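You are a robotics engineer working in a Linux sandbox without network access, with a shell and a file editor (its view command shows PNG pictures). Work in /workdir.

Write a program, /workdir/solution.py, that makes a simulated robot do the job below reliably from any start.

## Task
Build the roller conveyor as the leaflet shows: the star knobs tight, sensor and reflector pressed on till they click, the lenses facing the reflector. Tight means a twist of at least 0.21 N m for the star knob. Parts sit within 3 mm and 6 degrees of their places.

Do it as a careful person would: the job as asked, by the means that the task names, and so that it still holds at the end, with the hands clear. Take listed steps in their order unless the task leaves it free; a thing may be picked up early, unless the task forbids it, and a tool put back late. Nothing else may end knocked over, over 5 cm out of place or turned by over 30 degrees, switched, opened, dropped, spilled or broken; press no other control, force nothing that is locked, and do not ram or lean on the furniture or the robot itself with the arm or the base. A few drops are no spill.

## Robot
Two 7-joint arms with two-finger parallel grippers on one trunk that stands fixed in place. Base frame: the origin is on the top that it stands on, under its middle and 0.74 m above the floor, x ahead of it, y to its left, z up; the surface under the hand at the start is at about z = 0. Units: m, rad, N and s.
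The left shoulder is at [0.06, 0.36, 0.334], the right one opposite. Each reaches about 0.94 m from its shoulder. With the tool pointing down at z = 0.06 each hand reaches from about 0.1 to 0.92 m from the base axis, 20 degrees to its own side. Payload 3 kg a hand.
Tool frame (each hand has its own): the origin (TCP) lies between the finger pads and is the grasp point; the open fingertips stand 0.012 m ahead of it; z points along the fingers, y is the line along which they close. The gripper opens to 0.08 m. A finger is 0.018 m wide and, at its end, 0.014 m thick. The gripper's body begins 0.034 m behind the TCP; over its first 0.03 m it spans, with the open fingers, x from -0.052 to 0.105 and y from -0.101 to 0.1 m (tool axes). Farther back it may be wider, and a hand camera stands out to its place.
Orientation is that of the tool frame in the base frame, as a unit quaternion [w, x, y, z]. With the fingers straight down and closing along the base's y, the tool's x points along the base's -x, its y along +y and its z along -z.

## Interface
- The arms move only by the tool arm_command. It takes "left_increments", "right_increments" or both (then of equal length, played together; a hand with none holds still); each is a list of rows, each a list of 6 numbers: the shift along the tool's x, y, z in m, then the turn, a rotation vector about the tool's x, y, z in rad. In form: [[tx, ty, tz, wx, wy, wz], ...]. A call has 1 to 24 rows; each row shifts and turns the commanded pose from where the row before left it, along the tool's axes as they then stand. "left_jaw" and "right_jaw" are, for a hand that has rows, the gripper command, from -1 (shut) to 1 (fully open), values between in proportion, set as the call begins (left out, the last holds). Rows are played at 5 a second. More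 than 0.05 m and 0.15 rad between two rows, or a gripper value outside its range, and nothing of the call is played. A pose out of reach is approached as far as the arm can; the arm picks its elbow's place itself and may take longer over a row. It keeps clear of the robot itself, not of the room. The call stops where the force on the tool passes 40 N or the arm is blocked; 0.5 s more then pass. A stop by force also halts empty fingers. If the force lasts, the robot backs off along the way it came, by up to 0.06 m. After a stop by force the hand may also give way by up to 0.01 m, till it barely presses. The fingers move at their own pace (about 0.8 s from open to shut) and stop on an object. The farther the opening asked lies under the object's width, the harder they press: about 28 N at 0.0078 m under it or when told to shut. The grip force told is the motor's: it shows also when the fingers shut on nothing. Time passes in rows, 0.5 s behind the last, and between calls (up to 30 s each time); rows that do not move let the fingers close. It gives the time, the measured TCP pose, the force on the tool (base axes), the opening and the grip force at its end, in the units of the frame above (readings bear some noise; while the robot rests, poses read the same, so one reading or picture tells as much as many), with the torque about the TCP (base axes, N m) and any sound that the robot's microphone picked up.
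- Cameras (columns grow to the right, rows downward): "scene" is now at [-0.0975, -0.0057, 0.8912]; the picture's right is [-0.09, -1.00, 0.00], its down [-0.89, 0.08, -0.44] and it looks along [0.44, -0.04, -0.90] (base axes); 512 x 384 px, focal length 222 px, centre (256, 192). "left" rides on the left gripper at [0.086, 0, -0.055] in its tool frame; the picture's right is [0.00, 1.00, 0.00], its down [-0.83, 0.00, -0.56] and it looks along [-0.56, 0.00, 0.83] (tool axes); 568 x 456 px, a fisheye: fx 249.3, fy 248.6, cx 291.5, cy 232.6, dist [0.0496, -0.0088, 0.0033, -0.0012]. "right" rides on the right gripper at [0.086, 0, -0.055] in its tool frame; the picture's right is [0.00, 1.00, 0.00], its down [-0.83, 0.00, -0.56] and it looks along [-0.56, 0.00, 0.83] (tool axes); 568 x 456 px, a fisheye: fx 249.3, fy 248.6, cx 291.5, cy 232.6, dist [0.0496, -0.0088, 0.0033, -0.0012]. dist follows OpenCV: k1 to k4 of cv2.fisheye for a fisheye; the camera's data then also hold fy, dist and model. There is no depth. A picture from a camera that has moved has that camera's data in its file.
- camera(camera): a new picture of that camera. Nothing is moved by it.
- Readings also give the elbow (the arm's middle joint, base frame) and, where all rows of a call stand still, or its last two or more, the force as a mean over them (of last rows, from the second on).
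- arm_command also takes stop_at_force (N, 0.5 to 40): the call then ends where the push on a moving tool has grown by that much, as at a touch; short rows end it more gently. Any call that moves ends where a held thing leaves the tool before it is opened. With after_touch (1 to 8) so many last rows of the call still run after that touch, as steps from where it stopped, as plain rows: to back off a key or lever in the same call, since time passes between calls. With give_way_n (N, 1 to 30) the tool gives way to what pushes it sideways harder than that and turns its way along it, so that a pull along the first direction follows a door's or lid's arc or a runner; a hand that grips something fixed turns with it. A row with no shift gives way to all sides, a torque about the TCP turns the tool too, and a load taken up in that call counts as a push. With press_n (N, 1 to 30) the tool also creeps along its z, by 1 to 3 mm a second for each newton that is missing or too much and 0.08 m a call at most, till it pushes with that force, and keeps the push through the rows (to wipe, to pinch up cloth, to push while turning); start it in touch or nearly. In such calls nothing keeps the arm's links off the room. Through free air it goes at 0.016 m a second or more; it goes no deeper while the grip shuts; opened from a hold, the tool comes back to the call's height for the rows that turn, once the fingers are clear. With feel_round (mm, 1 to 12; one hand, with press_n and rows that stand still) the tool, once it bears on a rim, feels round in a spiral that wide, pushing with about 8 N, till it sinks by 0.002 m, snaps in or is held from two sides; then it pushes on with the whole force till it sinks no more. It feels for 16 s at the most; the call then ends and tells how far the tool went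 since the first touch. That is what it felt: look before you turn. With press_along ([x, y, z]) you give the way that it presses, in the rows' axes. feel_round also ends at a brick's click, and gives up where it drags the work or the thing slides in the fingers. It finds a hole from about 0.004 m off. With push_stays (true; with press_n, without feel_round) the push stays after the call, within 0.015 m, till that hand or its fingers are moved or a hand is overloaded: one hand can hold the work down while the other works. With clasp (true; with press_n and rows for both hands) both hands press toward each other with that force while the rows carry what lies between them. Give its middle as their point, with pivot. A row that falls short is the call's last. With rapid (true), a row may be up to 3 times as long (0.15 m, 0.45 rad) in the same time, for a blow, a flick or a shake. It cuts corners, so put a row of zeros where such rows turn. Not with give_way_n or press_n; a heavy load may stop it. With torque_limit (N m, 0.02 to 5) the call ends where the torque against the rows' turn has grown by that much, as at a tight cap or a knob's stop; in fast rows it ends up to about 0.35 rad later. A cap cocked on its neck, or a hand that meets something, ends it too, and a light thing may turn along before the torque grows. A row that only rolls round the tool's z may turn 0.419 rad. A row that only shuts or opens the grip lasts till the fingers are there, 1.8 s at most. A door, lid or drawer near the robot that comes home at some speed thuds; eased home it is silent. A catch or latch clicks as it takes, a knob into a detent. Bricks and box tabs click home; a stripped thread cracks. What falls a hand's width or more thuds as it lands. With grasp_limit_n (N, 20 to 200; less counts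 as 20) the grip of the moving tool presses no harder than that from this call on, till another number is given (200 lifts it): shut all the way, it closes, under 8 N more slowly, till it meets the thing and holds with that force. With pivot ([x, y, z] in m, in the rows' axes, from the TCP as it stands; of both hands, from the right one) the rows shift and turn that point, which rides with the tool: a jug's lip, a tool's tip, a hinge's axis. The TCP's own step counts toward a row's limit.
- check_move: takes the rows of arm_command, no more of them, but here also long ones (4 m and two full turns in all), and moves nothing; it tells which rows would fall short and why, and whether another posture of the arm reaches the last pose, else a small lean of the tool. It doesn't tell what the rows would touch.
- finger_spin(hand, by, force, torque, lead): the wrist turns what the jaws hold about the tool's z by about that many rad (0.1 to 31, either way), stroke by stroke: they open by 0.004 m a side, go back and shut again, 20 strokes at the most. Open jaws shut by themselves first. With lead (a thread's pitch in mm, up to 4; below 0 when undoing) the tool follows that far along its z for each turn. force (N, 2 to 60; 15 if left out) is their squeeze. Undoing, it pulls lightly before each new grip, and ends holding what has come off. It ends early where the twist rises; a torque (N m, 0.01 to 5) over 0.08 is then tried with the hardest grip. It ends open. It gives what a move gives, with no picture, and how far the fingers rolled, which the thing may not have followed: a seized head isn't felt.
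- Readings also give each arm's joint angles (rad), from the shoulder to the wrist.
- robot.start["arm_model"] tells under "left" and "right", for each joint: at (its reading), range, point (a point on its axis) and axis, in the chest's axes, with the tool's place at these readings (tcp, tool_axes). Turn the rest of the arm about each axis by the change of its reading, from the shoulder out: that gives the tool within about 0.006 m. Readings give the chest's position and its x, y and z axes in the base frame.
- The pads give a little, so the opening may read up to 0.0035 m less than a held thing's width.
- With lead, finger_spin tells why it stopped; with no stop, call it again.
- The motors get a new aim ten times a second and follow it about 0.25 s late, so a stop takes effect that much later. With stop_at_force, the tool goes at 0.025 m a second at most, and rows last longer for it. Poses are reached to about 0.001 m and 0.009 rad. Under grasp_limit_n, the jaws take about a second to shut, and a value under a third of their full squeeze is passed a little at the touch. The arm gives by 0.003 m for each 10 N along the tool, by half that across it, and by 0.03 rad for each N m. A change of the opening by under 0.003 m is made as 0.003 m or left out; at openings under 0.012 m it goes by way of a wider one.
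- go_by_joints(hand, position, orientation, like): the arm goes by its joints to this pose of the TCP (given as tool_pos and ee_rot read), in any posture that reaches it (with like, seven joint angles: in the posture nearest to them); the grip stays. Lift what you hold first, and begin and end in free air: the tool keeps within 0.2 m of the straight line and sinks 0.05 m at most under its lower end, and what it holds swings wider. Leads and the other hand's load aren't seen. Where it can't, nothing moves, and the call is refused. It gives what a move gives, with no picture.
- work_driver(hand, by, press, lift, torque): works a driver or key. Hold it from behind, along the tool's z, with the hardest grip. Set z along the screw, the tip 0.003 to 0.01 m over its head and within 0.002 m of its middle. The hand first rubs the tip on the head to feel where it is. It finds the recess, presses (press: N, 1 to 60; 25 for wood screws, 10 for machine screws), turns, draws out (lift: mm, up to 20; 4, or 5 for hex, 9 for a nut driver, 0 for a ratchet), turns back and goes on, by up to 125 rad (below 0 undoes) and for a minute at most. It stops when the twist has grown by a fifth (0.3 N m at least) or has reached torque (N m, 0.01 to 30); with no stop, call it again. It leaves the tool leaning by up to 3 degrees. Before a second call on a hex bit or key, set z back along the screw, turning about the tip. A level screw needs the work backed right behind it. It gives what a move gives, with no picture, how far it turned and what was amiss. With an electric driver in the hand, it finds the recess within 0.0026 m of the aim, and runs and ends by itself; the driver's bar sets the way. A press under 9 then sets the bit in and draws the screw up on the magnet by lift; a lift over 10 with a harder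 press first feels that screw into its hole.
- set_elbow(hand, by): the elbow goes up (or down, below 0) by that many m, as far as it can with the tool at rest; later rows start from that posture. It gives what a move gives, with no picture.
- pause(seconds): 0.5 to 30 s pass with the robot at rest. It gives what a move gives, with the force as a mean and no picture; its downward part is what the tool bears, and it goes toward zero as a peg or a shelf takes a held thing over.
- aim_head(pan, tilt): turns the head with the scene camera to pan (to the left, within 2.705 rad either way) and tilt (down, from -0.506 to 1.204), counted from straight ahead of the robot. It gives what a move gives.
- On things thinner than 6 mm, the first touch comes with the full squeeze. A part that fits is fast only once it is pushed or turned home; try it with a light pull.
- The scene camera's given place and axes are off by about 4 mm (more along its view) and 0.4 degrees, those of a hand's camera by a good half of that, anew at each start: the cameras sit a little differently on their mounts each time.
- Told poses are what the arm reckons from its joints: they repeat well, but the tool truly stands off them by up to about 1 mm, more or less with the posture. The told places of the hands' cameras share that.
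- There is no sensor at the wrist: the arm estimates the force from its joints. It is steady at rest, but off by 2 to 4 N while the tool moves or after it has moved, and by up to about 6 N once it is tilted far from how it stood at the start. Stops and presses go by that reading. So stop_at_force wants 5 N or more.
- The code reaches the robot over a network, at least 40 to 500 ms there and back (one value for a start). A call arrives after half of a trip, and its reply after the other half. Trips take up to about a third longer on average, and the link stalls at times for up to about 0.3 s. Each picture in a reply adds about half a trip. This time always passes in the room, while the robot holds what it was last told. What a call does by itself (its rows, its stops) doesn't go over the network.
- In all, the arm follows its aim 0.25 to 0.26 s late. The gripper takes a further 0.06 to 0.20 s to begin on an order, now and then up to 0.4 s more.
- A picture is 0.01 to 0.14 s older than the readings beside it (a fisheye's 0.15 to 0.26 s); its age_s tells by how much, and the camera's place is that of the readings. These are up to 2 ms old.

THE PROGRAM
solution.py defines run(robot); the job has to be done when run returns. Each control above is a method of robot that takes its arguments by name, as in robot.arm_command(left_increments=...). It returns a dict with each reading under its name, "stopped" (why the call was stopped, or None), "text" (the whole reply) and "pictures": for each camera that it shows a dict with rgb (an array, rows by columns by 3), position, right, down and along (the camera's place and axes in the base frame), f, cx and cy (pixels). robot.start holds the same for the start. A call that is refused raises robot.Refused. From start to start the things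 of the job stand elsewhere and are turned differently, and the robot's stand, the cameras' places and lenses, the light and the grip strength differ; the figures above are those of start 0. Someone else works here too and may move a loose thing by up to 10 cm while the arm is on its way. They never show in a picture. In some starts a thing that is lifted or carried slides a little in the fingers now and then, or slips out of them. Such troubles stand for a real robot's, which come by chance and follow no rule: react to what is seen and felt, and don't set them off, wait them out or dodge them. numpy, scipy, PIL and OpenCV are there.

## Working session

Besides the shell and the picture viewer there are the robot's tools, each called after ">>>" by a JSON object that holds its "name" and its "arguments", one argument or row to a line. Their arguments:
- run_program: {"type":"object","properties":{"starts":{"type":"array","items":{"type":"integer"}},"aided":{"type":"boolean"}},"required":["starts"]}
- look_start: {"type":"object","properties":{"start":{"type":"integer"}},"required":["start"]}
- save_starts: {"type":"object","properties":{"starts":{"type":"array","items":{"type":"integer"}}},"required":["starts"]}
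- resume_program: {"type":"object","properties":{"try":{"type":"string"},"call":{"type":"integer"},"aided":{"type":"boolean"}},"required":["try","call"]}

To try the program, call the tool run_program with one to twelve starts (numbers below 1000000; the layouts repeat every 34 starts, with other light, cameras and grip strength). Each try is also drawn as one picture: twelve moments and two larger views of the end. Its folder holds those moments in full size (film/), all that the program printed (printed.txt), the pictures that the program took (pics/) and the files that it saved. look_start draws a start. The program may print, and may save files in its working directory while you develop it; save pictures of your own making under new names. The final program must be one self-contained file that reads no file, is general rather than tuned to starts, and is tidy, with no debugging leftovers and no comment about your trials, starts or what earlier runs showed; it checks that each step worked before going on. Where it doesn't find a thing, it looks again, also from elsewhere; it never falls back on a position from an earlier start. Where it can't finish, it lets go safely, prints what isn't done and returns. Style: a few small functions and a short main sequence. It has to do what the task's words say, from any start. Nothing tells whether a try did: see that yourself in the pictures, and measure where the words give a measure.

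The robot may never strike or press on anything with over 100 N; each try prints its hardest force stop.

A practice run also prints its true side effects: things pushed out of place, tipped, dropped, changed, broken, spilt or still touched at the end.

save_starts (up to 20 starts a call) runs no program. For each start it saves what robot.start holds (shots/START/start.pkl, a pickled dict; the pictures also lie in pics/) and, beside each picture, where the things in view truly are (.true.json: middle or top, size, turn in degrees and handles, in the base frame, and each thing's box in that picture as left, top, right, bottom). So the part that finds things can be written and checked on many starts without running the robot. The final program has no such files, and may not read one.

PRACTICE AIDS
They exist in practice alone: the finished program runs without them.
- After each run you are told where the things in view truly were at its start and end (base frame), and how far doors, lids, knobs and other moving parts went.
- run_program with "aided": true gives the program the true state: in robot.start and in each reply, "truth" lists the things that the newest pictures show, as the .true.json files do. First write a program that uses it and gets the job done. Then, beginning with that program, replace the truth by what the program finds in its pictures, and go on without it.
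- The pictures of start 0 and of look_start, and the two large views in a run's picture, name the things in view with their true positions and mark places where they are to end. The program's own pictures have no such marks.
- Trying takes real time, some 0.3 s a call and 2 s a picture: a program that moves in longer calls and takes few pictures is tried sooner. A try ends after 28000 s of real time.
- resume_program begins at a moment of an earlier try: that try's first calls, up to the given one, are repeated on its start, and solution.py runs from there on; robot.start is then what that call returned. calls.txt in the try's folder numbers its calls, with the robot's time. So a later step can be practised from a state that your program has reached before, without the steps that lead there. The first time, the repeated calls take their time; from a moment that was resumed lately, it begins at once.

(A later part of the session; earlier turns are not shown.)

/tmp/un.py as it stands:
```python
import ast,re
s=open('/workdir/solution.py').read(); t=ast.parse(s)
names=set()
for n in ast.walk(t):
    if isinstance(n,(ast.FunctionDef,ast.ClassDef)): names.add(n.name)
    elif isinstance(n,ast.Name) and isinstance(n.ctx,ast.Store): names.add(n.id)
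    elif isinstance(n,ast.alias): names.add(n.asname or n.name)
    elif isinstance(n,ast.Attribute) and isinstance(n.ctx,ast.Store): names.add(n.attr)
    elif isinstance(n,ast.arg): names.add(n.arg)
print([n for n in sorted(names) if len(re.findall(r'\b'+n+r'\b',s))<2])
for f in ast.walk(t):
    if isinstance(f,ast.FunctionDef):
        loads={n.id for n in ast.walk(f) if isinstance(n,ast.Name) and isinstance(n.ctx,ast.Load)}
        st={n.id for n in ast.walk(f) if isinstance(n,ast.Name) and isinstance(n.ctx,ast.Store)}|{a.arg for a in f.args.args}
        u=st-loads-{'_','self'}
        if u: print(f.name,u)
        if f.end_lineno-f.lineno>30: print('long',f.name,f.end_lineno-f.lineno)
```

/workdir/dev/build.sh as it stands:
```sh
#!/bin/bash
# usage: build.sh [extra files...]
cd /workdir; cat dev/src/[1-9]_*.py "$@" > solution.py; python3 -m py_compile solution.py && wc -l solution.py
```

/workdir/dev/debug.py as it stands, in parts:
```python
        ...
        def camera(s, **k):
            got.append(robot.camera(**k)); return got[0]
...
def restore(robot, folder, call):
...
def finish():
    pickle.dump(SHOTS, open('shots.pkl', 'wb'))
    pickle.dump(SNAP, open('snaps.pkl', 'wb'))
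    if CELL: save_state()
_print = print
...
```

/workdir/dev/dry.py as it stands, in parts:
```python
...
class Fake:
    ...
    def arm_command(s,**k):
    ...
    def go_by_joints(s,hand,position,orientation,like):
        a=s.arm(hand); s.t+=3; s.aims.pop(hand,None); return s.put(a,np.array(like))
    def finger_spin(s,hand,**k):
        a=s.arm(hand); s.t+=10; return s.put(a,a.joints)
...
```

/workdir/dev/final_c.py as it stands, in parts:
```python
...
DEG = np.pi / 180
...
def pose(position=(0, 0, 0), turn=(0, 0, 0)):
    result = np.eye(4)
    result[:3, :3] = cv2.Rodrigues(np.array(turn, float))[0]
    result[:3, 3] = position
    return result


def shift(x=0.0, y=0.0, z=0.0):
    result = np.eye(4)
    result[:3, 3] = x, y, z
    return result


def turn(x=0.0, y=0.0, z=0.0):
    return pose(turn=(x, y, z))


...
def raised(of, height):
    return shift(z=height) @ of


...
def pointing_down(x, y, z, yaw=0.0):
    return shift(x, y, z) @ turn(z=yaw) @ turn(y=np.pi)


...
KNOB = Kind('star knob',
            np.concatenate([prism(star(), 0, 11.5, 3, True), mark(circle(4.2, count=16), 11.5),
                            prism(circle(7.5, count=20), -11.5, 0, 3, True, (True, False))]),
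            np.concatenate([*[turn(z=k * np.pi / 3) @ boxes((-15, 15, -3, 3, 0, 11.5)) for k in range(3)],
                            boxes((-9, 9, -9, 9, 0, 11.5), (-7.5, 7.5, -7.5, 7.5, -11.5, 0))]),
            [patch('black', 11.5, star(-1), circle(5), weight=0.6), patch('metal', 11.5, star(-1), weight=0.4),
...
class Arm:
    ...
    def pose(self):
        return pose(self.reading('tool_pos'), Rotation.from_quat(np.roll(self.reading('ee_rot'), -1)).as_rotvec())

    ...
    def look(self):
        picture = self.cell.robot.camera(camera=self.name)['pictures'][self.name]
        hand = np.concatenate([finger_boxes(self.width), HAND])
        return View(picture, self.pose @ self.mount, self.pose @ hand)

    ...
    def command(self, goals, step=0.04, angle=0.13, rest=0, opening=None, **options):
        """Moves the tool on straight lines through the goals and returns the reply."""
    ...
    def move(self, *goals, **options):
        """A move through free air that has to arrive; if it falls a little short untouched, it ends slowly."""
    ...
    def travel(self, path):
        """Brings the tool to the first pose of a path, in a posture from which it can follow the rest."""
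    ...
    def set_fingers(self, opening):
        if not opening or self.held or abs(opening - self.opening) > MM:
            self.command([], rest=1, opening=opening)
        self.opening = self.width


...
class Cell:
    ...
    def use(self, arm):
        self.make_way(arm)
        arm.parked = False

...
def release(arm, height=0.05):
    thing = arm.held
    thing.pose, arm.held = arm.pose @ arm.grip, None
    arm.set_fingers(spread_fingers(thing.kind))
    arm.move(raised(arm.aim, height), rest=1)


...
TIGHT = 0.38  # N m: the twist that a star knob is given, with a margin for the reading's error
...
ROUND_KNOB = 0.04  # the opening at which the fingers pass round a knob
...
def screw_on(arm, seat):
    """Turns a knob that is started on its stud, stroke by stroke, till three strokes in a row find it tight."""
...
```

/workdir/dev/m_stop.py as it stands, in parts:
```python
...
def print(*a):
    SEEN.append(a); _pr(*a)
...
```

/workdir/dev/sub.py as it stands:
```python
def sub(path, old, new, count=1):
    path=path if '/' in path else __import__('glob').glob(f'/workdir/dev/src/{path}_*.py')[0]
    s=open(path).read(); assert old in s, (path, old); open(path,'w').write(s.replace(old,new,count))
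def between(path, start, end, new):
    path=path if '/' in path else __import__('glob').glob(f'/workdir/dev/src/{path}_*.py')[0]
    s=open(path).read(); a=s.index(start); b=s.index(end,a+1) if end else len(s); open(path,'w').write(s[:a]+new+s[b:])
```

View /workdir/runs/048_start438/film.png

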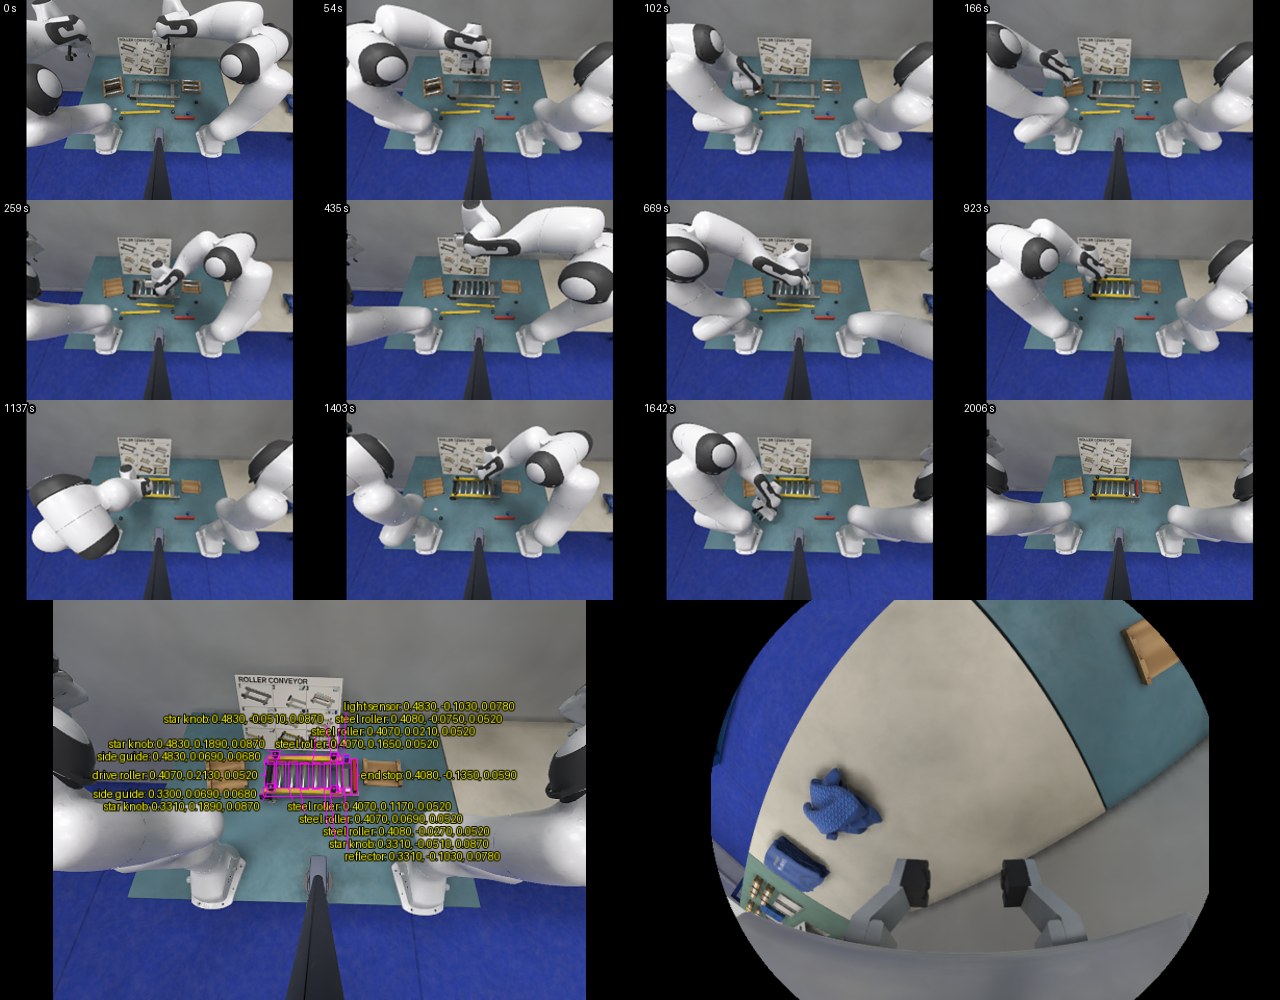

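View /workdir/runs/048_start434/film.png

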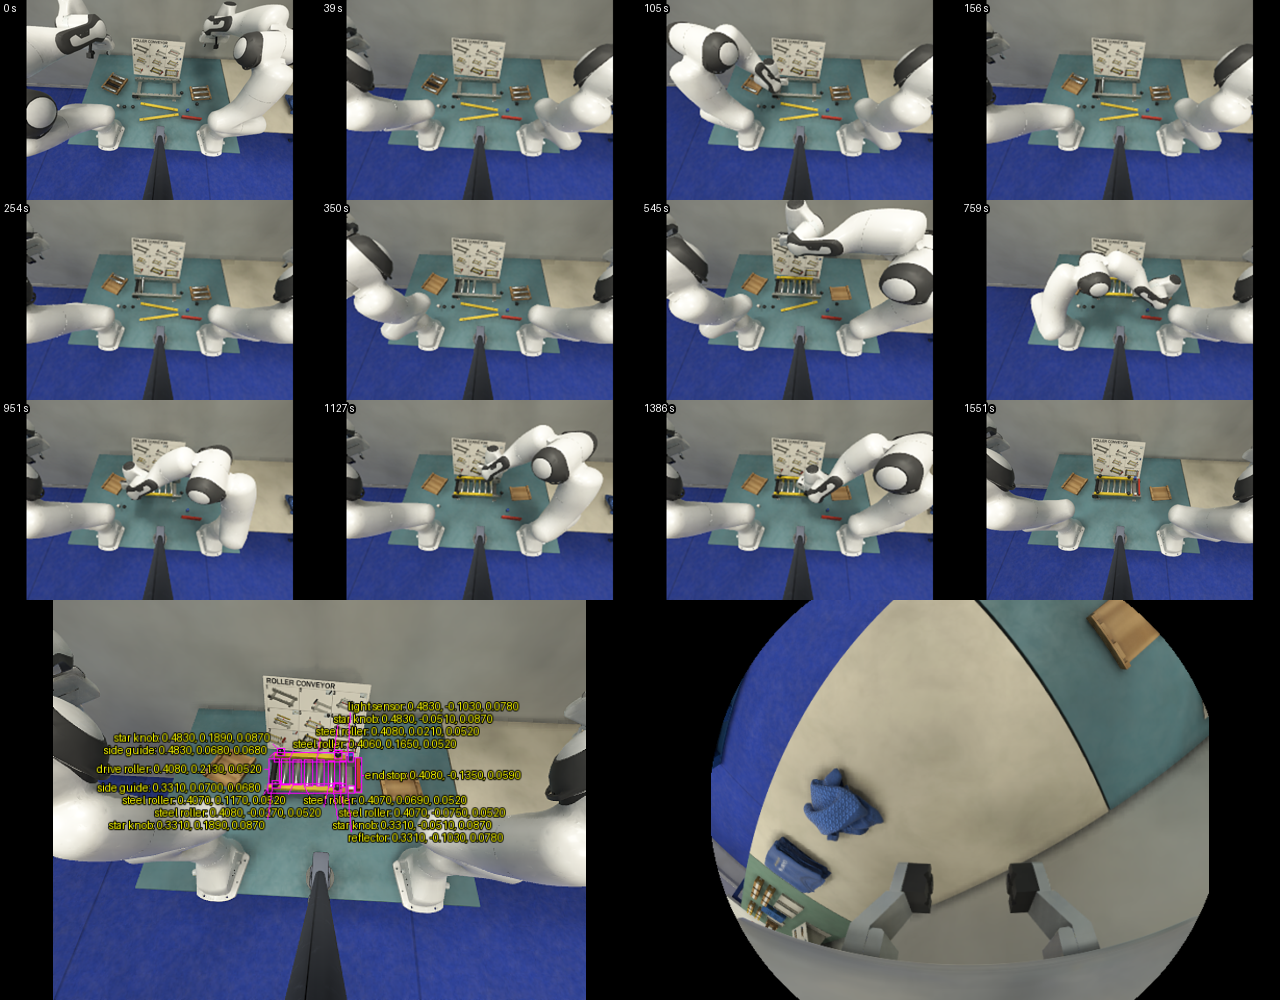

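```bash
cd /workdir; md5sum solution.py runs/048_start434/solution.py; cat dev/m_twist.py; sed -n '/^def roll_open/,/^def press_on/p' solution.py; tail -3 runs/048_start434/calls.txt; cat runs/048_start4*/printed.txt | cut -c1-110
```

```text
876edbec651737ef79724bc595fb5a80  solution.py
876edbec651737ef79724bc595fb5a80  runs/048_start434/solution.py


KNOBS = []
_release = release
def release(arm, *a):
    if arm.held.kind is KNOB and arm.pose[2, 3] > .08: KNOBS.append((arm, arm.aim))
    _release(arm, *a)
_co = carry_out
def carry_out(cell, step):
    log('STEP', step.name); _co(cell, step)
_main = run
def run(robot):
    _main(robot); cell = CELL[0]; log('JOB OVER')
    for arm, tool in KNOBS[1:3]:
        cell.use(arm); arm.set_fingers(ROUND_KNOB); arm.travel([raised(tool, .05), tool]); arm.move(tool, rest=1); arm.set_fingers(0)
        T = [arm.reading('ft_torque')[2]]
        for k in range(12):
            arm.command([arm.aim @ turn(z=-(.04 if k < 6 else .2))], angle=.4, rest=3); T.append(arm.reading('ft_torque')[2])
        arm.set_fingers(ROUND_KNOB); T.append(arm.reading('ft_torque')[2]); arm.move(raised(arm.aim, .06))
        log('TWIST', np.array(T))
def roll_open(arm, centre, start, end):
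    """Lets a knob go and rolls the hand round it."""
    arm.set_fingers(ROUND_KNOB)
    arm.reckon()
    first, *rest = (centre @ turn(z=angle) for angle in np.linspace(start, end, 3))
    arm.move(*line([arm.aim, first], 1, 0.13)[1:], *rest, angle=0.4)


def screw_on(arm, seat):
    """Turns a knob that is started on its stud, stroke by stroke, till three strokes in a row find it tight."""
    lobes = round(heading(inv(arm.grip) @ turn(y=np.pi)) / LOBE)
    centre = pointing_down(*seat[:2, 3], seat[2, 3] + 0.011, heading(seat) + lobes * LOBE)
    back, on = roll_range(arm, centre)
    turned, stops, end = 0.0, 0, 0.0
    while stops < 3:
        if turned > THREAD_TURNS + 4:
            raise Trouble('the star knob does not get tight')
        start = end - LOBE * np.floor((end - back + 0.1) / LOBE)
        roll_open(arm, raised(centre, PITCH * max(THREAD_TURNS - turned, 0)), end, start)
        arm.set_fingers(0)
        if not arm.holds():
            raise Trouble('the star knob has left its stud')
        before, goals = arm.pose, [arm.aim @ turn(z=share * (on - start)) for share in (0.5, 1)]
        stroke = partial(arm.press, 6) if turned < 1 else arm.command
        pace = 0.08 if stops else 0.2 if turned > THREAD_TURNS - 1.5 else 0.4
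        stopped = stroke(goals, angle=pace, torque_limit=TIGHT)['stopped']
        angle = (difference(before, arm.pose)[5] + 0.5) % (2 * np.pi) - 0.5
        if angle > 2:
            centre[:2, 3] = (before + arm.pose)[:2, 3] / 2
        stops = 1 + stops * (angle < 0.4) if stopped else 0
        end, turned = start + angle, turned + max(angle, 0.1) / (2 * np.pi)
    roll_open(arm, centre, end, end - LOBE * round(end / LOBE))
    arm.grip = inv(centre) @ raised(centre, -0.011) @ turn(y=np.pi)


def in_place(thing, target):
    return apart(thing.pose, target) < 2.8 * MM and thing.pose[2, 2] > np.cos(4 * DEG)


def sits(cell, thing, target, views):
    """Tells whether a thing that was let go shows in its place, and notes where it is."""
    kind, blockers = thing.kind, cell.solids(thing)
    expected = shift(*target[:3, 3]) @ turn(z=heading(thing.pose))
    spun = [expected @ turn(z=LOBE * k / 6) for k in range(1, 6) if kind is KNOB]
    place, share = fit(views, kind, beside(expected) + spun, (1, 1, 0.3, 0.2, 0.2, 1), blockers)
    astray, astray_share = fit(views, kind, [thing.pose, raised(thing.pose, 0.006)], (3, 3, 4, 4, 4, 4), blockers,
                               (12, 8, 6, 4, 3, 2, 1.5))
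    thing.pose = astray if astray_share > share + 0.12 else place
    return max(share, astray_share) > 0.35 and in_place(thing, target)


def check_seat(cell, arm, thing, target):
    """Looks whether a thing sits in its place, in doubt also from another side."""
    views = [arm.look()]
    if not sits(cell, thing, target, views):
        bearing = np.arctan2(*(views[0].camera - target)[1::-1, 3]) + 1.2
        views += filter(None, [look_at(cell, target[:3, 3], bearing)])
        if not sits(cell, thing, target, views):
            raise Trouble(f'the {thing.kind.name} does not sit in its place')
    thing.fitted = True


def left_behind(cell, kind, target, depth):
    """Notes the part that an earlier attempt has left in or on its seat, if there is one."""
    views = [*filter(None, (look_at(cell, target[:3, 3], bearing) for bearing in (2.5, -2.5)))]
    starts = [raised(target, height) @ turn(z=guess * DEG)
              for height in np.linspace(0, depth, 4) for guess in (kind.guesses if kind is KNOB else [0])]
    place, share = fit(views, kind, starts, (2, 2, 2, 2, 2, 5), cell.solids(), (8, 6, 4, 3, 2, 1.5))
    colour, _, top = kind.looks[0]
    if share > 0.42 and max(view.colour(colour, apply(place, top)[None]).mean() for view in views) > 0.5:
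        cell.things.append(Thing(kind, place, perched=True))


def track_down(cell, step, views):
    """Looks closely at parts that turned up at new places, and for a missing one on its seat and on other things."""
    kind = step.kind
    for thing in cell.loose(kind) + cell.fallen(kind):
        with suppress(Trouble):
            if thing.unsure:
                examine(cell, thing)
    if views and cell.lacking(kind):
        left_behind(cell, kind, step.targets(cell.frame.pose)[0], step.depth)
        for _, hint in cell.hints(kind, views, 4, TABLE_MIDDLE, floors=PERCHES[1::2]) if cell.lacking(kind) else []:
            cell.things.append(hint)
            with suppress(Trouble):
                examine(cell, hint)
                break


def clear_frame(cell):
    """Takes parts that lie inside the frame out of it before the rollers shut them in."""
    inside = cell.frame.pose @ boxes((-50, 50, -185, 185, -60, -30))
    for thing in list(cell.things):
        if thing.kind in STOCK and not thing.fitted and not thing.perched and gap(thing.solids, inside) < 0:
            set_down(cell, take(cell, [thing], []))


def work_loose(cell, knob):
    """Walks a pinched knob out from under the rail by twisting it to and fro."""
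    arm = grasp_one(cell, [knob], [])[0]
    start, way = arm.aim, 1.2 * way_out(cell, knob)[:3, 3]

    def twisted(angle, share):
        return shift(*share * way) @ knob.pose @ turn(z=angle) @ inv(knob.pose) @ start

    angle = max((0.35, -0.35), key=lambda angle: gap(twisted(angle, 0) @ hand_boxes(KNOB.width), cell.frame.solids))
    count = round(norm(way) / (2 * MM))
    for k in range(count):
        arm.command([twisted(angle, (k + 0.5) / count), twisted(0, (k + 1) / count)], rest=2)
    release(arm)


def free_knobs(cell):
    stuck = [knob for knob in cell.loose(KNOB) if pinched(cell, knob)]
    if stuck:
        work_loose(cell, stuck[0])
        look_again(cell, 0)


def make_room(cell):
    """Slides the leaflet back a little if it leans where the hand has to work over the far rail."""
    find_leaflet(cell)
    spots = [(26, 18, 90), *[(y, 37, yaw) for y in STUDS for yaw in (-30, 30)]]
    hands = np.array([cell.frame.pose @ pointing_down(RAIL_MIDDLE * MM, y * MM, z * MM, yaw * DEG) @ hand_boxes(0.04)
                      for y, z, yaw in spots])
    leaflet, spare = cell.leaflet, MOST_PUSH - cell.pushed
    if gap(hands, leaflet.solids) > 3 * MM or spare < 5 * MM:
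        return
    way = next((way for way in np.arange(0.01, spare, 0.005)
                if gap(hands, leaflet.pose @ shift(way) @ LEAFLET.solids) > 8 * MM), spare)
    before, after = (leaflet.pose @ pointing_down(x, 0, 0.076) @ turn(y=-25 * DEG) for x in (0.017, 0.027 + way))
    arm = min(cell.arms, key=lambda arm: awkwardness(arm, [before, after]) + 0.2 * arm.parked)
    cell.use(arm)
    arm.set_fingers(OPEN)
    arm.travel([raised(before, 0.04), before, after])
    arm.command([before, after], stop_at_force=12)
    cell.pushed += way
    arm.move(before, raised(before, 0.04))
    find_leaflet(cell)


# ---------------------------------------------------------------- the job

@dataclass
class Step:
    name: str
    kind: Kind
    place: tuple  # x, y, z in mm and the turn in degrees, in the frame's axes
    depth: float  # of its seat
    left: float = 0.003  # of that depth, at most, when the part is laid in
    fasten: callable = None
    prepare: callable = None

    def targets(self, frame):
        ways = 1 if self.fasten is press_on else self.kind.symmetry
        return [frame @ shift(*np.array(self.place[:3]) * MM) @ turn(z=(self.place[3] + 360 * k / ways) * DEG)
                for k in range(ways)]


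STEPS = [
    Step('drive roller', DRIVE_ROLLER, (0, NOTCHES[0], -8.5, 0), 0.012, prepare=clear_frame),
    *[Step(f'steel roller {k}', STEEL_ROLLER, (0, NOTCHES[k], -8.5, 0), 0.012, prepare=clear_frame)
      for k in range(1, 7)],
    Step('far side guide', GUIDE, (RAIL_MIDDLE, 26, 8, 90), 0.028, prepare=make_room),
    Step('near side guide', GUIDE, (-RAIL_MIDDLE, 26, 8, 90), 0.028),
    *[Step(f'star knob {k + 1}', KNOB, (x, y, 27.5, 0), 0.012, 0.01, screw_on, free_knobs)
      for k, (y, x) in enumerate(product(STUDS, (RAIL_MIDDLE, -RAIL_MIDDLE)))],
    Step('light sensor', SENSOR, (RAIL_MIDDLE, PEG, 18, 180), 0.011, 0.008, press_on),
    Step('reflector', REFLECTOR, (-RAIL_MIDDLE, PEG, 18, 0), 0.011, 0.008, press_on),
    Step('end stop', END_STOP, (0, SLOT, -1, 0), 0.024)]


def put_in(cell, step, things):
    """Fetches one of the things and lowers it into its seat; returns the arm and the seat."""
    if not things:
        raise Trouble(f'no loose {step.kind.name} is to be seen')
    arm, target = fetch(cell, things, step.targets(cell.frame.pose), step.depth + 0.015)
    cell.heard = ''
    return arm, lower(cell, arm, target, step.depth, step.left)


def carry_out(cell, step, views):
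    """Fits a part, first of all one that a mishap has left on the frame or on other things."""
    track_down(cell, step, views)
    if step.prepare:
        step.prepare(cell)
    target, parts = step.targets(cell.frame.pose)[0], cell.loose(step.kind) + cell.fallen(step.kind)
    odd = [thing for thing in parts if thing.perched or thing.unsure][:1]
    at_seat = odd and odd[0].perched and odd[0].kind is step.kind and norm((odd[0].pose - target)[:2, 3]) < 5 * MM
    if at_seat and step.kind is KNOB:
        arm, seat = grasp_one(cell, odd, [])[0], upright(odd[0].pose, target[2, 3])
    elif at_seat and in_place(odd[0], target):
        odd[0].fitted = True
        return
    else:
        arm, seat = put_in(cell, step, odd or cell.loose(step.kind) or parts[:1])
    thing = arm.held
    if step.fasten:
        step.fasten(arm, seat)
    release(arm)
    check_seat(cell, arm, thing, seat)


def install(cell, step):
    """Carries a step out; after a mishap it lets go, looks the table over and tries again."""
    for attempt in range(7):
        try:
            return carry_out(cell, step, look_again(cell, attempt) if attempt else [])
        except Trouble as trouble:
            print(f'{step.name}: {trouble}')
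            let_go(cell)
    raise Trouble(f'gave up on the {step.name}')


def run(robot):
    cell, open_steps = Cell(robot), list(STEPS)
    try:
        survey(cell)
        while open_steps:
            install(cell, open_steps[0])
            open_steps.pop(0)
    except Trouble as trouble:
        print(f'Stopped: {trouble}. Not done: {", ".join(step.name for step in open_steps)}.')
    for arm in cell.arms:
        with suppress(Trouble):
            arm.move(at_height(arm.aim, max(arm.aim[2, 3], 0.25)))
            cell.make_way(cell.other(arm))
813 1549.2 s check_move
814 1550.3 s arm_command
815 1551.2 s arm_command
steel roller 1: the left hand was held up: stopped in row 4 (left hand): the held thing left the tool; the com
steel roller 6: the right hand was held up: stopped in row 4 (right hand): the held thing left the tool; the c
star knob 1: the star knob is no longer where it was
light sensor: the left hand was held up: stopped (left hand): the held thing left the tool; the commanded pose
steel roller 1: the steel roller does not sit in its place
near side guide: the side guide is no longer where it was
near side guide: the right hand was held up: stopped in row 4 (right hand): the held thing left the tool; the 
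steel roller 6: the right hand was held up: stopped in row 4 (right hand): the held thing left the tool; the c
far side guide: the right hand was held up: stopped in row 4 (right hand): the held thing left the tool; the c
far side guide: the right hand was held up: stopped in row 4 (right hand): the held thing left the tool; the c
star knob 3: the star knob is no longer where it was
steel roller 5: the right hand was held up: stopped in row 4 (right hand): the held thing left the tool; the c
star knob 3: the star knob is no longer where it was
star knob 1: the right hand was held up: stopped in row 4 (right hand): the held thing left the tool; the comm
near side guide: the side guide is no longer where it was
```

```bash
cd /workdir; cat > dev/m_t2.py <<'E'
import numpy as np
from scipy.spatial.transform import Rotation as R
def run(robot):
    def quat(yaw):
        q = (R.from_euler('z', yaw, degrees=True) * R.from_quat([0, 1, 0, 0])).as_quat(); return [q[3], *q[:3]]
    def yaw_of(x, y):
        tr = robot.camera(camera='right')['truth']
        if isinstance(tr, dict): tr = tr.get('things', tr)
        k = min((t for t in tr if t['name'] == 'star knob'), key=lambda t: np.hypot(t['centre'][0] - x, t['centre'][1] - y))
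        return k['yaw']
    robot.arm_command(right_increments=[[0] * 6] * 2, right_jaw=0.0)
    for x, y, yaw in KNOBS:
        try:
            a = (yaw + 30) % 60 - 30
            robot.go_by_joints(hand='right', position=[x, y, .218], orientation=quat(a))
            robot.arm_command(right_increments=[[0, 0, .03, 0, 0, 0]] * 4, right_jaw=0.0, stop_at_force=12)
            out = [yaw_of(x, y)]
            for torque in (0.25, 0.35):
                r = robot.finger_spin(hand='right', by=0.5, torque=torque)
                out.append((torque, yaw_of(x, y), (r['stopped'] or r['text'])[:90]))
            print(x, y, out)
            robot.arm_command(right_increments=[[0] * 6] * 3, right_jaw=0.0)
            robot.arm_command(right_increments=[[0, 0, -.03, 0, 0, 0]] * 4)
        except Exception as e:
            print(x, y, 'ERR', str(e)[:200])
KNOBS = [(.483, -.051, 55), (.331, -.051, 135), (.331, .189, -153), (.483, .189, 19)]
E
cp dev/m_t2.py solution.py
```

```text
(no output)
```

>>> {"name": "resume_program", "arguments": {
  "try": "runs/048_start434",
  "call": 815,
  "aided": true
}}

```text
start 434: the program ran to its end; ended at 1698 s after 37 calls; force stops 0; side effects: none; picture: runs/049_start434/film.png
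truly, at the start (base frame, m): drive roller middle [0.428, 0.427, 0.02], turned -113.0 degrees; steel roller middle [0.385, 0.445, 0.02], turned -113.0 degrees; steel roller middle [0.47, 0.409, 0.02], turned -113.0 degrees; steel roller middle [0.512, 0.391, 0.02], turned -113.0 degrees; steel roller middle [0.348, -0.329, 0.02], turned -83.0 degrees; steel roller middle [0.394, -0.323, 0.02], turned -83.0 degrees; steel roller middle [0.439, -0.317, 0.02], turned -83.0 degrees; side guide middle [0.163, 0.014, 0.008], turned -79.0 degrees; side guide middle [0.249, 0.019, 0.008], turned -98.0 degrees; end stop middle [0.165, -0.231, 0.023], turned -5.0 degrees; star knob middle [0.233, 0.296, 0.012], turned -91.0 degrees; star knob middle [0.382, -0.165, 0.012], turned -98.0 degrees; star knob middle [0.236, 0.228, 0.012], turned -84.0 degrees; star knob middle [0.286, -0.286, 0.012], turned -81.0 degrees; light sensor middle [0.228, -0.207, 0.018], turned -76.0 degrees; reflector middle [0.235, 0.341, 0.018], turned -120.0 degrees
truly, at the end (base frame, m): drive roller middle [0.408, 0.213, 0.052], turned -180.0 degrees; steel roller middle [0.406, 0.165, 0.052], turned 0.0 degrees; steel roller middle [0.407, 0.069, 0.052], turned -180.0 degrees; steel roller middle [0.407, 0.117, 0.052], turned 0.0 degrees; steel roller middle [0.407, -0.075, 0.052], turned 0.0 degrees; steel roller middle [0.408, -0.027, 0.052], turned 0.0 degrees; steel roller middle [0.408, 0.021, 0.052], turned 0.0 degrees; side guide middle [0.331, 0.07, 0.068], turned -90.0 degrees; side guide middle [0.483, 0.068, 0.068], turned 90.0 degrees; end stop middle [0.408, -0.135, 0.059], turned 90.0 degrees; star knob middle [0.483, -0.051, 0.087], turned 55.0 degrees; star knob middle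 [0.331, -0.051, 0.087], turned 135.0 degrees; star knob middle [0.331, 0.189, 0.087], turned -158.0 degrees; star knob middle [0.483, 0.189, 0.087], turned 18.0 degrees; light sensor middle [0.483, -0.103, 0.078], turned -90.0 degrees; reflector middle [0.331, -0.103, 0.078], turned -90.0 degrees
0.483 -0.051 [55.0, (0.25, 55.0, 'the twist at the wrist rose to the torque asked for'), (0.35, 55.0, 'the twist at the wrist rose to the torque asked for')]
0.331 -0.051 [135.0, (0.25, 135.0, 'the twist at the wrist rose to the torque asked for'), (0.35, 135.0, 'the twist at the wrist rose to the torque asked for')]
0.331 0.189 [-153.0, (0.25, -155.0, 'the twist at the wrist rose to the torque asked for'), (0.35, -158.0, 'the twist at the wrist rose to the torque asked for')]
0.483 0.189 [19.0, (0.25, 19.0, 'the twist at the wrist rose to the torque asked for'), (0.35, 18.0, 'the twist at the wrist rose to the torque asked for')]
```

```bash
cd /workdir; cp dev/final_c.py solution.py; md5sum solution.py
```

```text
876edbec651737ef79724bc595fb5a80  solution.py
```

```bash
cd /workdir; grep -n "^TIGHT\|^THREAD\|^ROUND_KNOB\|^LOBE\|^PITCH" dev/final_c.py; cat > dev/m_t3.py <<'E'
import numpy as np
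from scipy.spatial.transform import Rotation as R
def run(robot):
    out = open('curve.txt', 'w')
    def quat(yaw):
        q = (R.from_euler('z', yaw, degrees=True) * R.from_quat([0, 1, 0, 0])).as_quat(); return [q[3], *q[:3]]
    def yaw_of(x, y):
        tr = robot.camera(camera='right')['truth']
        if isinstance(tr, dict): tr = tr.get('things', tr)
        return min((t for t in tr if t['name'] == 'star knob'), key=lambda t: np.hypot(t['centre'][0] - x, t['centre'][1] - y))['yaw']
    def step(a, tag, look=False):
        r = robot.arm_command(right_increments=[[0, 0, 0, 0, 0, a]] + [[0] * 6] * 2)
        w, *v = r['right_ee_rot']; m = R.from_quat([*v, w]).as_matrix()
        print(tag, f"hand {np.degrees(np.arctan2(-m[0, 1], m[1, 1])):6.1f} T {r['right_ft_torque'][2]:5.2f} w {r['right_width']*1000:.1f}", yaw_of(x, y) if look else '', file=out, flush=True)
    def jaw(j): robot.arm_command(right_increments=[[0] * 6] * 6, right_jaw=j)
    jaw(0.0)
    x, y, yaw = .331, .189, -153
    robot.go_by_joints(hand='right', position=[x, y, .218], orientation=quat(yaw % 60 + 7))
    robot.arm_command(right_increments=[[0, 0, .03, 0, 0, 0]] * 4, right_jaw=0.0, stop_at_force=12)
    for k in range(6): step(np.radians(7) / 6, 'air')
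    jaw(-1); step(0, 'shut', True)
    for k in range(14): step(.015, 'tighten', k % 2)
    for k in range(14): step(-.12, 'undo', k % 2)
    for k in range(36): step(.06, 'again', k % 2)
    jaw(0.0); step(0, 'open', True)
E
cp dev/m_t3.py solution.py
```

```text
1577:TIGHT = 0.38  # N m: the twist that a star knob is given, with a margin for the reading's error
1578:PITCH = 0.001
1579:THREAD_TURNS = 6
1580:LOBE = np.pi / 3
1581:ROUND_KNOB = 0.04  # the opening at which the fingers pass round a knob
```

>>> {"name": "resume_program", "arguments": {
  "try": "runs/048_start434",
  "call": 815,
  "aided": true
}}

```text
start 434: the program ran to its end; ended at 1680 s after 111 calls; force stops 0; side effects: none; picture: runs/050_start434/film.png
truly, at the start (base frame, m): drive roller middle [0.428, 0.427, 0.02], turned -113.0 degrees; steel roller middle [0.385, 0.445, 0.02], turned -113.0 degrees; steel roller middle [0.47, 0.409, 0.02], turned -113.0 degrees; steel roller middle [0.512, 0.391, 0.02], turned -113.0 degrees; steel roller middle [0.348, -0.329, 0.02], turned -83.0 degrees; steel roller middle [0.394, -0.323, 0.02], turned -83.0 degrees; steel roller middle [0.439, -0.317, 0.02], turned -83.0 degrees; side guide middle [0.163, 0.014, 0.008], turned -79.0 degrees; side guide middle [0.249, 0.019, 0.008], turned -98.0 degrees; end stop middle [0.165, -0.231, 0.023], turned -5.0 degrees; star knob middle [0.233, 0.296, 0.012], turned -91.0 degrees; star knob middle [0.382, -0.165, 0.012], turned -98.0 degrees; star knob middle [0.236, 0.228, 0.012], turned -84.0 degrees; star knob middle [0.286, -0.286, 0.012], turned -81.0 degrees; light sensor middle [0.228, -0.207, 0.018], turned -76.0 degrees; reflector middle [0.235, 0.341, 0.018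], turned -120.0 degrees
truly, at the end (base frame, m): drive roller middle [0.408, 0.213, 0.052], turned -180.0 degrees; steel roller middle [0.406, 0.165, 0.052], turned 0.0 degrees; steel roller middle [0.407, 0.069, 0.052], turned -180.0 degrees; steel roller middle [0.407, 0.117, 0.052], turned 0.0 degrees; steel roller middle [0.407, -0.075, 0.052], turned 0.0 degrees; steel roller middle [0.408, -0.027, 0.052], turned 0.0 degrees; steel roller middle [0.408, 0.021, 0.052], turned 0.0 degrees; side guide middle [0.331, 0.07, 0.068], turned -90.0 degrees; side guide middle [0.483, 0.068, 0.068], turned 90.0 degrees; end stop middle [0.408, -0.135, 0.059], turned 90.0 degrees; star knob middle [0.483, -0.051, 0.087], turned 55.0 degrees; star knob middle [0.331, -0.051, 0.087], turned 135.0 degrees; star knob middle [0.331, 0.189, 0.087], turned -175.0 degrees; star knob middle [0.483, 0.189, 0.087], turned 19.0 degrees; light sensor middle [0.483, -0.103, 0.078], turned -90.0 degrees; reflector middle [0.331, -0.103, 0.078], turned -90.0 degrees
```

```bash
cd /workdir; cp dev/final_c.py solution.py; cat runs/050_start434/curve.txt
```

```text
air hand   32.9 T  0.01 w 39.6 
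air hand   31.9 T -0.09 w 39.6 
air hand   30.4 T -0.16 w 39.6 
air hand   29.4 T -0.18 w 39.6 
air hand   28.4 T  0.02 w 39.6 
air hand   27.1 T -0.07 w 39.6 
shut hand   27.1 T  0.05 w 27.6 -153.0
tighten hand   26.6 T -0.05 w 27.6 
tighten hand   25.9 T -0.24 w 27.6 -153.0
tighten hand   25.0 T  0.20 w 27.6 
tighten hand   24.1 T  0.15 w 27.7 -154.0
tighten hand   23.3 T  0.38 w 27.7 
tighten hand   22.5 T  0.41 w 27.7 -156.0
tighten hand   21.7 T  0.20 w 27.7 
tighten hand   20.6 T  0.19 w 27.7 -157.0
tighten hand   20.0 T  0.52 w 27.7 
tighten hand   18.9 T  0.20 w 27.7 -159.0
tighten hand   18.3 T  0.38 w 27.7 
tighten hand   17.2 T  0.25 w 27.7 -160.0
tighten hand   16.7 T  0.32 w 27.9 
tighten hand   15.6 T  0.34 w 27.9 -161.0
undo hand   21.1 T -0.54 w 27.6 
undo hand   28.5 T -0.30 w 27.6 -152.0
undo hand   35.4 T -0.18 w 27.6 
undo hand   42.3 T  0.02 w 27.6 -138.0
undo hand   49.3 T -0.18 w 27.6 
undo hand   56.3 T -0.27 w 27.6 -124.0
undo hand   63.0 T -0.07 w 27.6 
undo hand   70.0 T -0.11 w 27.6 -111.0
undo hand   76.9 T -0.17 w 27.6 
undo hand   83.7 T -0.17 w 27.6 -97.0
undo hand   90.8 T -0.10 w 27.6 
undo hand   97.7 T -0.12 w 27.6 -83.0
undo hand  104.5 T -0.15 w 27.6 
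undo hand  111.6 T -0.23 w 27.6 -69.0
again hand  108.1 T -0.16 w 27.6 
again hand  104.5 T -0.18 w 27.6 -76.0
again hand  101.1 T -0.07 w 27.6 
again hand   97.9 T -0.12 w 27.6 -83.0
again hand   94.1 T -0.16 w 27.6 
again hand   91.0 T -0.10 w 27.6 -90.0
again hand   87.2 T -0.22 w 27.6 
again hand   84.1 T -0.26 w 27.6 -96.0
again hand   80.7 T -0.29 w 27.6 
again hand   76.9 T -0.15 w 27.6 -103.0
again hand   73.6 T -0.28 w 27.6 
again hand   70.3 T -0.08 w 27.6 -110.0
again hand   67.0 T -0.09 w 27.6 
again hand   63.3 T -0.07 w 27.6 -117.0
again hand   60.1 T -0.16 w 27.6 
again hand   56.6 T -0.11 w 27.6 -124.0
again hand   53.0 T -0.13 w 27.6 
again hand   49.8 T -0.13 w 27.6 -131.0
again hand   46.5 T  0.03 w 27.6 
again hand   42.8 T -0.05 w 27.6 -137.0
again hand   39.3 T -0.04 w 27.6 
again hand   36.1 T  0.11 w 27.6 -144.0
again hand   32.4 T -0.07 w 27.6 
again hand   29.2 T  0.19 w 27.6 -150.0
again hand   25.9 T  0.37 w 27.6 
again hand   22.4 T  0.07 w 27.6 -156.0
again hand   19.2 T  0.43 w 27.7 
again hand   15.5 T  0.35 w 27.7 -162.0
again hand   12.2 T  0.21 w 27.7 
again hand    8.9 T  0.44 w 27.9 -168.0
again hand    5.5 T  0.39 w 28.6 
again hand    1.9 T  0.46 w 29.0 -170.0
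again hand   -1.1 T  0.30 w 29.3 
again hand   -4.7 T  0.49 w 29.5 -173.0
again hand   -8.3 T  0.54 w 29.5 
again hand  -12.0 T  0.23 w 30.1 -175.0
open hand  -12.0 T -0.07 w 40.0 -175.0
```

```bash
cd /workdir
PYTHONPATH=dev:$PYTHONPATH python3 - <<'E'
from sub import *
sub('7','''with a margin for the reading's error
''','''with a margin for the reading's error
NIP, NIP_TWIST = 0.22, 0.5  # the most that its last stroke turns (rad) and twists (N m)
''')
sub('7','''    """Turns a knob that is started on its stud, stroke by stroke, till three strokes in a row find it tight."""''','''    """Turns a knob that is started on its stud till three strokes in a row find it tight, then nips it up."""''')
sub('7','''    while stops < 3:
''','''    while stops < 4:
''')
sub('7','''        before, goals = arm.pose, [arm.aim @ turn(z=share * (on - start)) for share in (0.5, 1)]
''','''        way, twist = (on - start, TIGHT) if stops < 3 else (NIP, NIP_TWIST)
        before, goals = arm.pose, [arm.aim @ turn(z=share * way) for share in (0.5, 1)]
''')
sub('7','''torque_limit=TIGHT)['stopped']''','''torque_limit=twist)['stopped']''')
sub('7','''(angle < 0.4) if stopped else 0''','''(angle < 0.4) if stopped or stops == 3 else 0''')
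E
cat > dev/m_t4.py <<'E'

def run(robot):
    try:
        c = restore(robot, '033_start128', 9999); left, right = c.arms
        for a in c.arms: a.held = None; a.opening = a.width; a.aim = a.pose; a.parked = True
        def yaw_of(arm, x, y):
            arm.look()
            return min((t for t in SHOTS[-1]['truth'] if t['name'] == 'star knob'), key=lambda t: np.hypot(t['centre'][0] - x, t['centre'][1] - y))['yaw']
        globals()['THREAD_TURNS'] = 0
        for arm, x, y, yaw in ((left, .331, .189, 27),):
            c.use(arm); arm.set_fingers(ROUND_KNOB)
            tool = pointing_down(x, y, .098, yaw * DEG)
            arm.travel([raised(tool, .05), tool]); arm.move(tool, rest=1); arm.set_fingers(0)
            arm.held = min((t for t in c.things if t.kind is KNOB), key=lambda t: np.hypot(*(t.pose[:2, 3] - (x, y))))
            arm.command([arm.aim @ turn(z=-.9)])
            seat = shift(x, y, .087) @ turn(z=yaw * DEG + .9); arm.grip = inv(arm.aim) @ seat
            _print('undone', yaw_of(arm, x, y)); screw_on(arm, seat); _print('tight', yaw_of(arm, x, y)); release(arm)
    except Exception:
        _print(traceback.format_exc()[-600:])
    finish()
E
dev/build.sh dev/debug.py dev/m_t4.py; ls runs/033_start128/snaps.pkl
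```

```text
2009 solution.py
runs/033_start128/snaps.pkl
```

>>> {"name": "resume_program", "arguments": {
  "try": "runs/048_start434",
  "call": 815,
  "aided": true
}}

```text
start 434: the program ran to its end; ended at 1593 s after 31 calls; force stops 0; side effects: none; picture: runs/051_start434/film.png
truly, at the start (base frame, m): drive roller middle [0.428, 0.427, 0.02], turned -113.0 degrees; steel roller middle [0.385, 0.445, 0.02], turned -113.0 degrees; steel roller middle [0.47, 0.409, 0.02], turned -113.0 degrees; steel roller middle [0.512, 0.391, 0.02], turned -113.0 degrees; steel roller middle [0.348, -0.329, 0.02], turned -83.0 degrees; steel roller middle [0.394, -0.323, 0.02], turned -83.0 degrees; steel roller middle [0.439, -0.317, 0.02], turned -83.0 degrees; side guide middle [0.163, 0.014, 0.008], turned -79.0 degrees; side guide middle [0.249, 0.019, 0.008], turned -98.0 degrees; end stop middle [0.165, -0.231, 0.023], turned -5.0 degrees; star knob middle [0.233, 0.296, 0.012], turned -91.0 degrees; star knob middle [0.382, -0.165, 0.012], turned -98.0 degrees; star knob middle [0.236, 0.228, 0.012], turned -84.0 degrees; star knob middle [0.286, -0.286, 0.012], turned -81.0 degrees; light sensor middle [0.228, -0.207, 0.018], turned -76.0 degrees; reflector middle [0.235, 0.341, 0.018], turned -120.0 degrees
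truly, at the end (base frame, m): drive roller middle [0.408, 0.213, 0.052], turned -180.0 degrees; steel roller middle [0.406, 0.165, 0.052], turned 0.0 degrees; steel roller middle [0.407, 0.069, 0.052], turned -180.0 degrees; steel roller middle [0.407, 0.117, 0.052], turned 0.0 degrees; steel roller middle [0.407, -0.075, 0.052], turned 0.0 degrees; steel roller middle [0.408, -0.027, 0.052], turned 0.0 degrees; steel roller middle [0.408, 0.021, 0.052], turned 0.0 degrees; side guide middle [0.331, 0.07, 0.068], turned -90.0 degrees; side guide middle [0.483, 0.068, 0.068], turned 90.0 degrees; end stop middle [0.408, -0.135, 0.059], turned 90.0 degrees; star knob middle [0.483, -0.051, 0.087], turned 55.0 degrees; star knob middle [0.331, -0.051, 0.087], turned 135.0 degrees; star knob middle [0.331, 0.189, 0.087], turned -169.0 degrees; star knob middle [0.483, 0.189, 0.087], turned 19.0 degrees; light sensor middle [0.483, -0.103, 0.078], turned -90.0 degrees; reflector middle [0.331, -0.103, 0.078], turned -90.0 degrees
undone -101.0
tight -169.0
```

```bash
cd /workdir; cp dev/final_c.py solution.py; grep "torque_limit" runs/051_start434/log.txt | cut -c1-260
```

```text
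[1571.3 #10013] arm_command left 16 {'press_n': 6, 'torque_limit': 0.38} [330.6 189.3  97.6] F [-0.2 -2.  -0.8] T -0.06 w 0.0276 stopped in row 5 (left hand): the torque grew by the amount asked; the commanded pose is now the measured one 
[1577.2 #10017] arm_command left 24 {'press_n': 6, 'torque_limit': 0.38} [330.7 189.4  97.5] F [-1.4 -2.5  4.4] T 0.0 w 0.0277 stopped in row 5 (left hand): the torque grew by the amount asked; the commanded pose is now the measured one 
[1582.6 #10021] arm_command left 24 {'press_n': 6, 'torque_limit': 0.38} [330.8 188.6  98.3] F [-4.2 -3.5  4.1] T -0.13 w 0.0276 stopped in row 2 (left hand): the torque grew by the amount asked; the commanded pose is now the measured one 
[1587.5 #10025] arm_command left 4 {'press_n': 6, 'torque_limit': 0.5} [330.7 188.5  98.1] F [-2.1 -2.   1.6] T -0.28 w 0.0277 stopped in row 2 (left hand): the torque grew by the amount asked; the commanded pose is now the measured one 
```

```bash
cd /workdir; dev/build.sh; python3 /tmp/un.py; awk 'length>120' solution.py; diff solution.py dev/final_c.py; cp solution.py dev/final_d.py; cp -r dev/src dev/src_bak15; md5sum solution.py
```

```text
1877 solution.py
[]
long choose 33
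1578d1577
< NIP, NIP_TWIST = 0.22, 0.5  # the most that its last stroke turns (rad) and twists (N m)
1659c1658
<     """Turns a knob that is started on its stud till three strokes in a row find it tight, then nips it up."""
---
>     """Turns a knob that is started on its stud, stroke by stroke, till three strokes in a row find it tight."""
1664c1663
<     while stops < 4:
---
>     while stops < 3:
1672,1673c1671
<         way, twist = (on - start, TIGHT) if stops < 3 else (NIP, NIP_TWIST)
<         before, goals = arm.pose, [arm.aim @ turn(z=share * way) for share in (0.5, 1)]
---
>         before, goals = arm.pose, [arm.aim @ turn(z=share * (on - start)) for share in (0.5, 1)]
1676c1674
<         stopped = stroke(goals, angle=pace, torque_limit=twist)['stopped']
---
>         stopped = stroke(goals, angle=pace, torque_limit=TIGHT)['stopped']
1680c1678
<         stops = 1 + stops * (angle < 0.4) if stopped or stops == 3 else 0
---
>         stops = 1 + stops * (angle < 0.4) if stopped else 0
f54d28aaef8ae30e9499d5fa132c6c8c  solution.py
```

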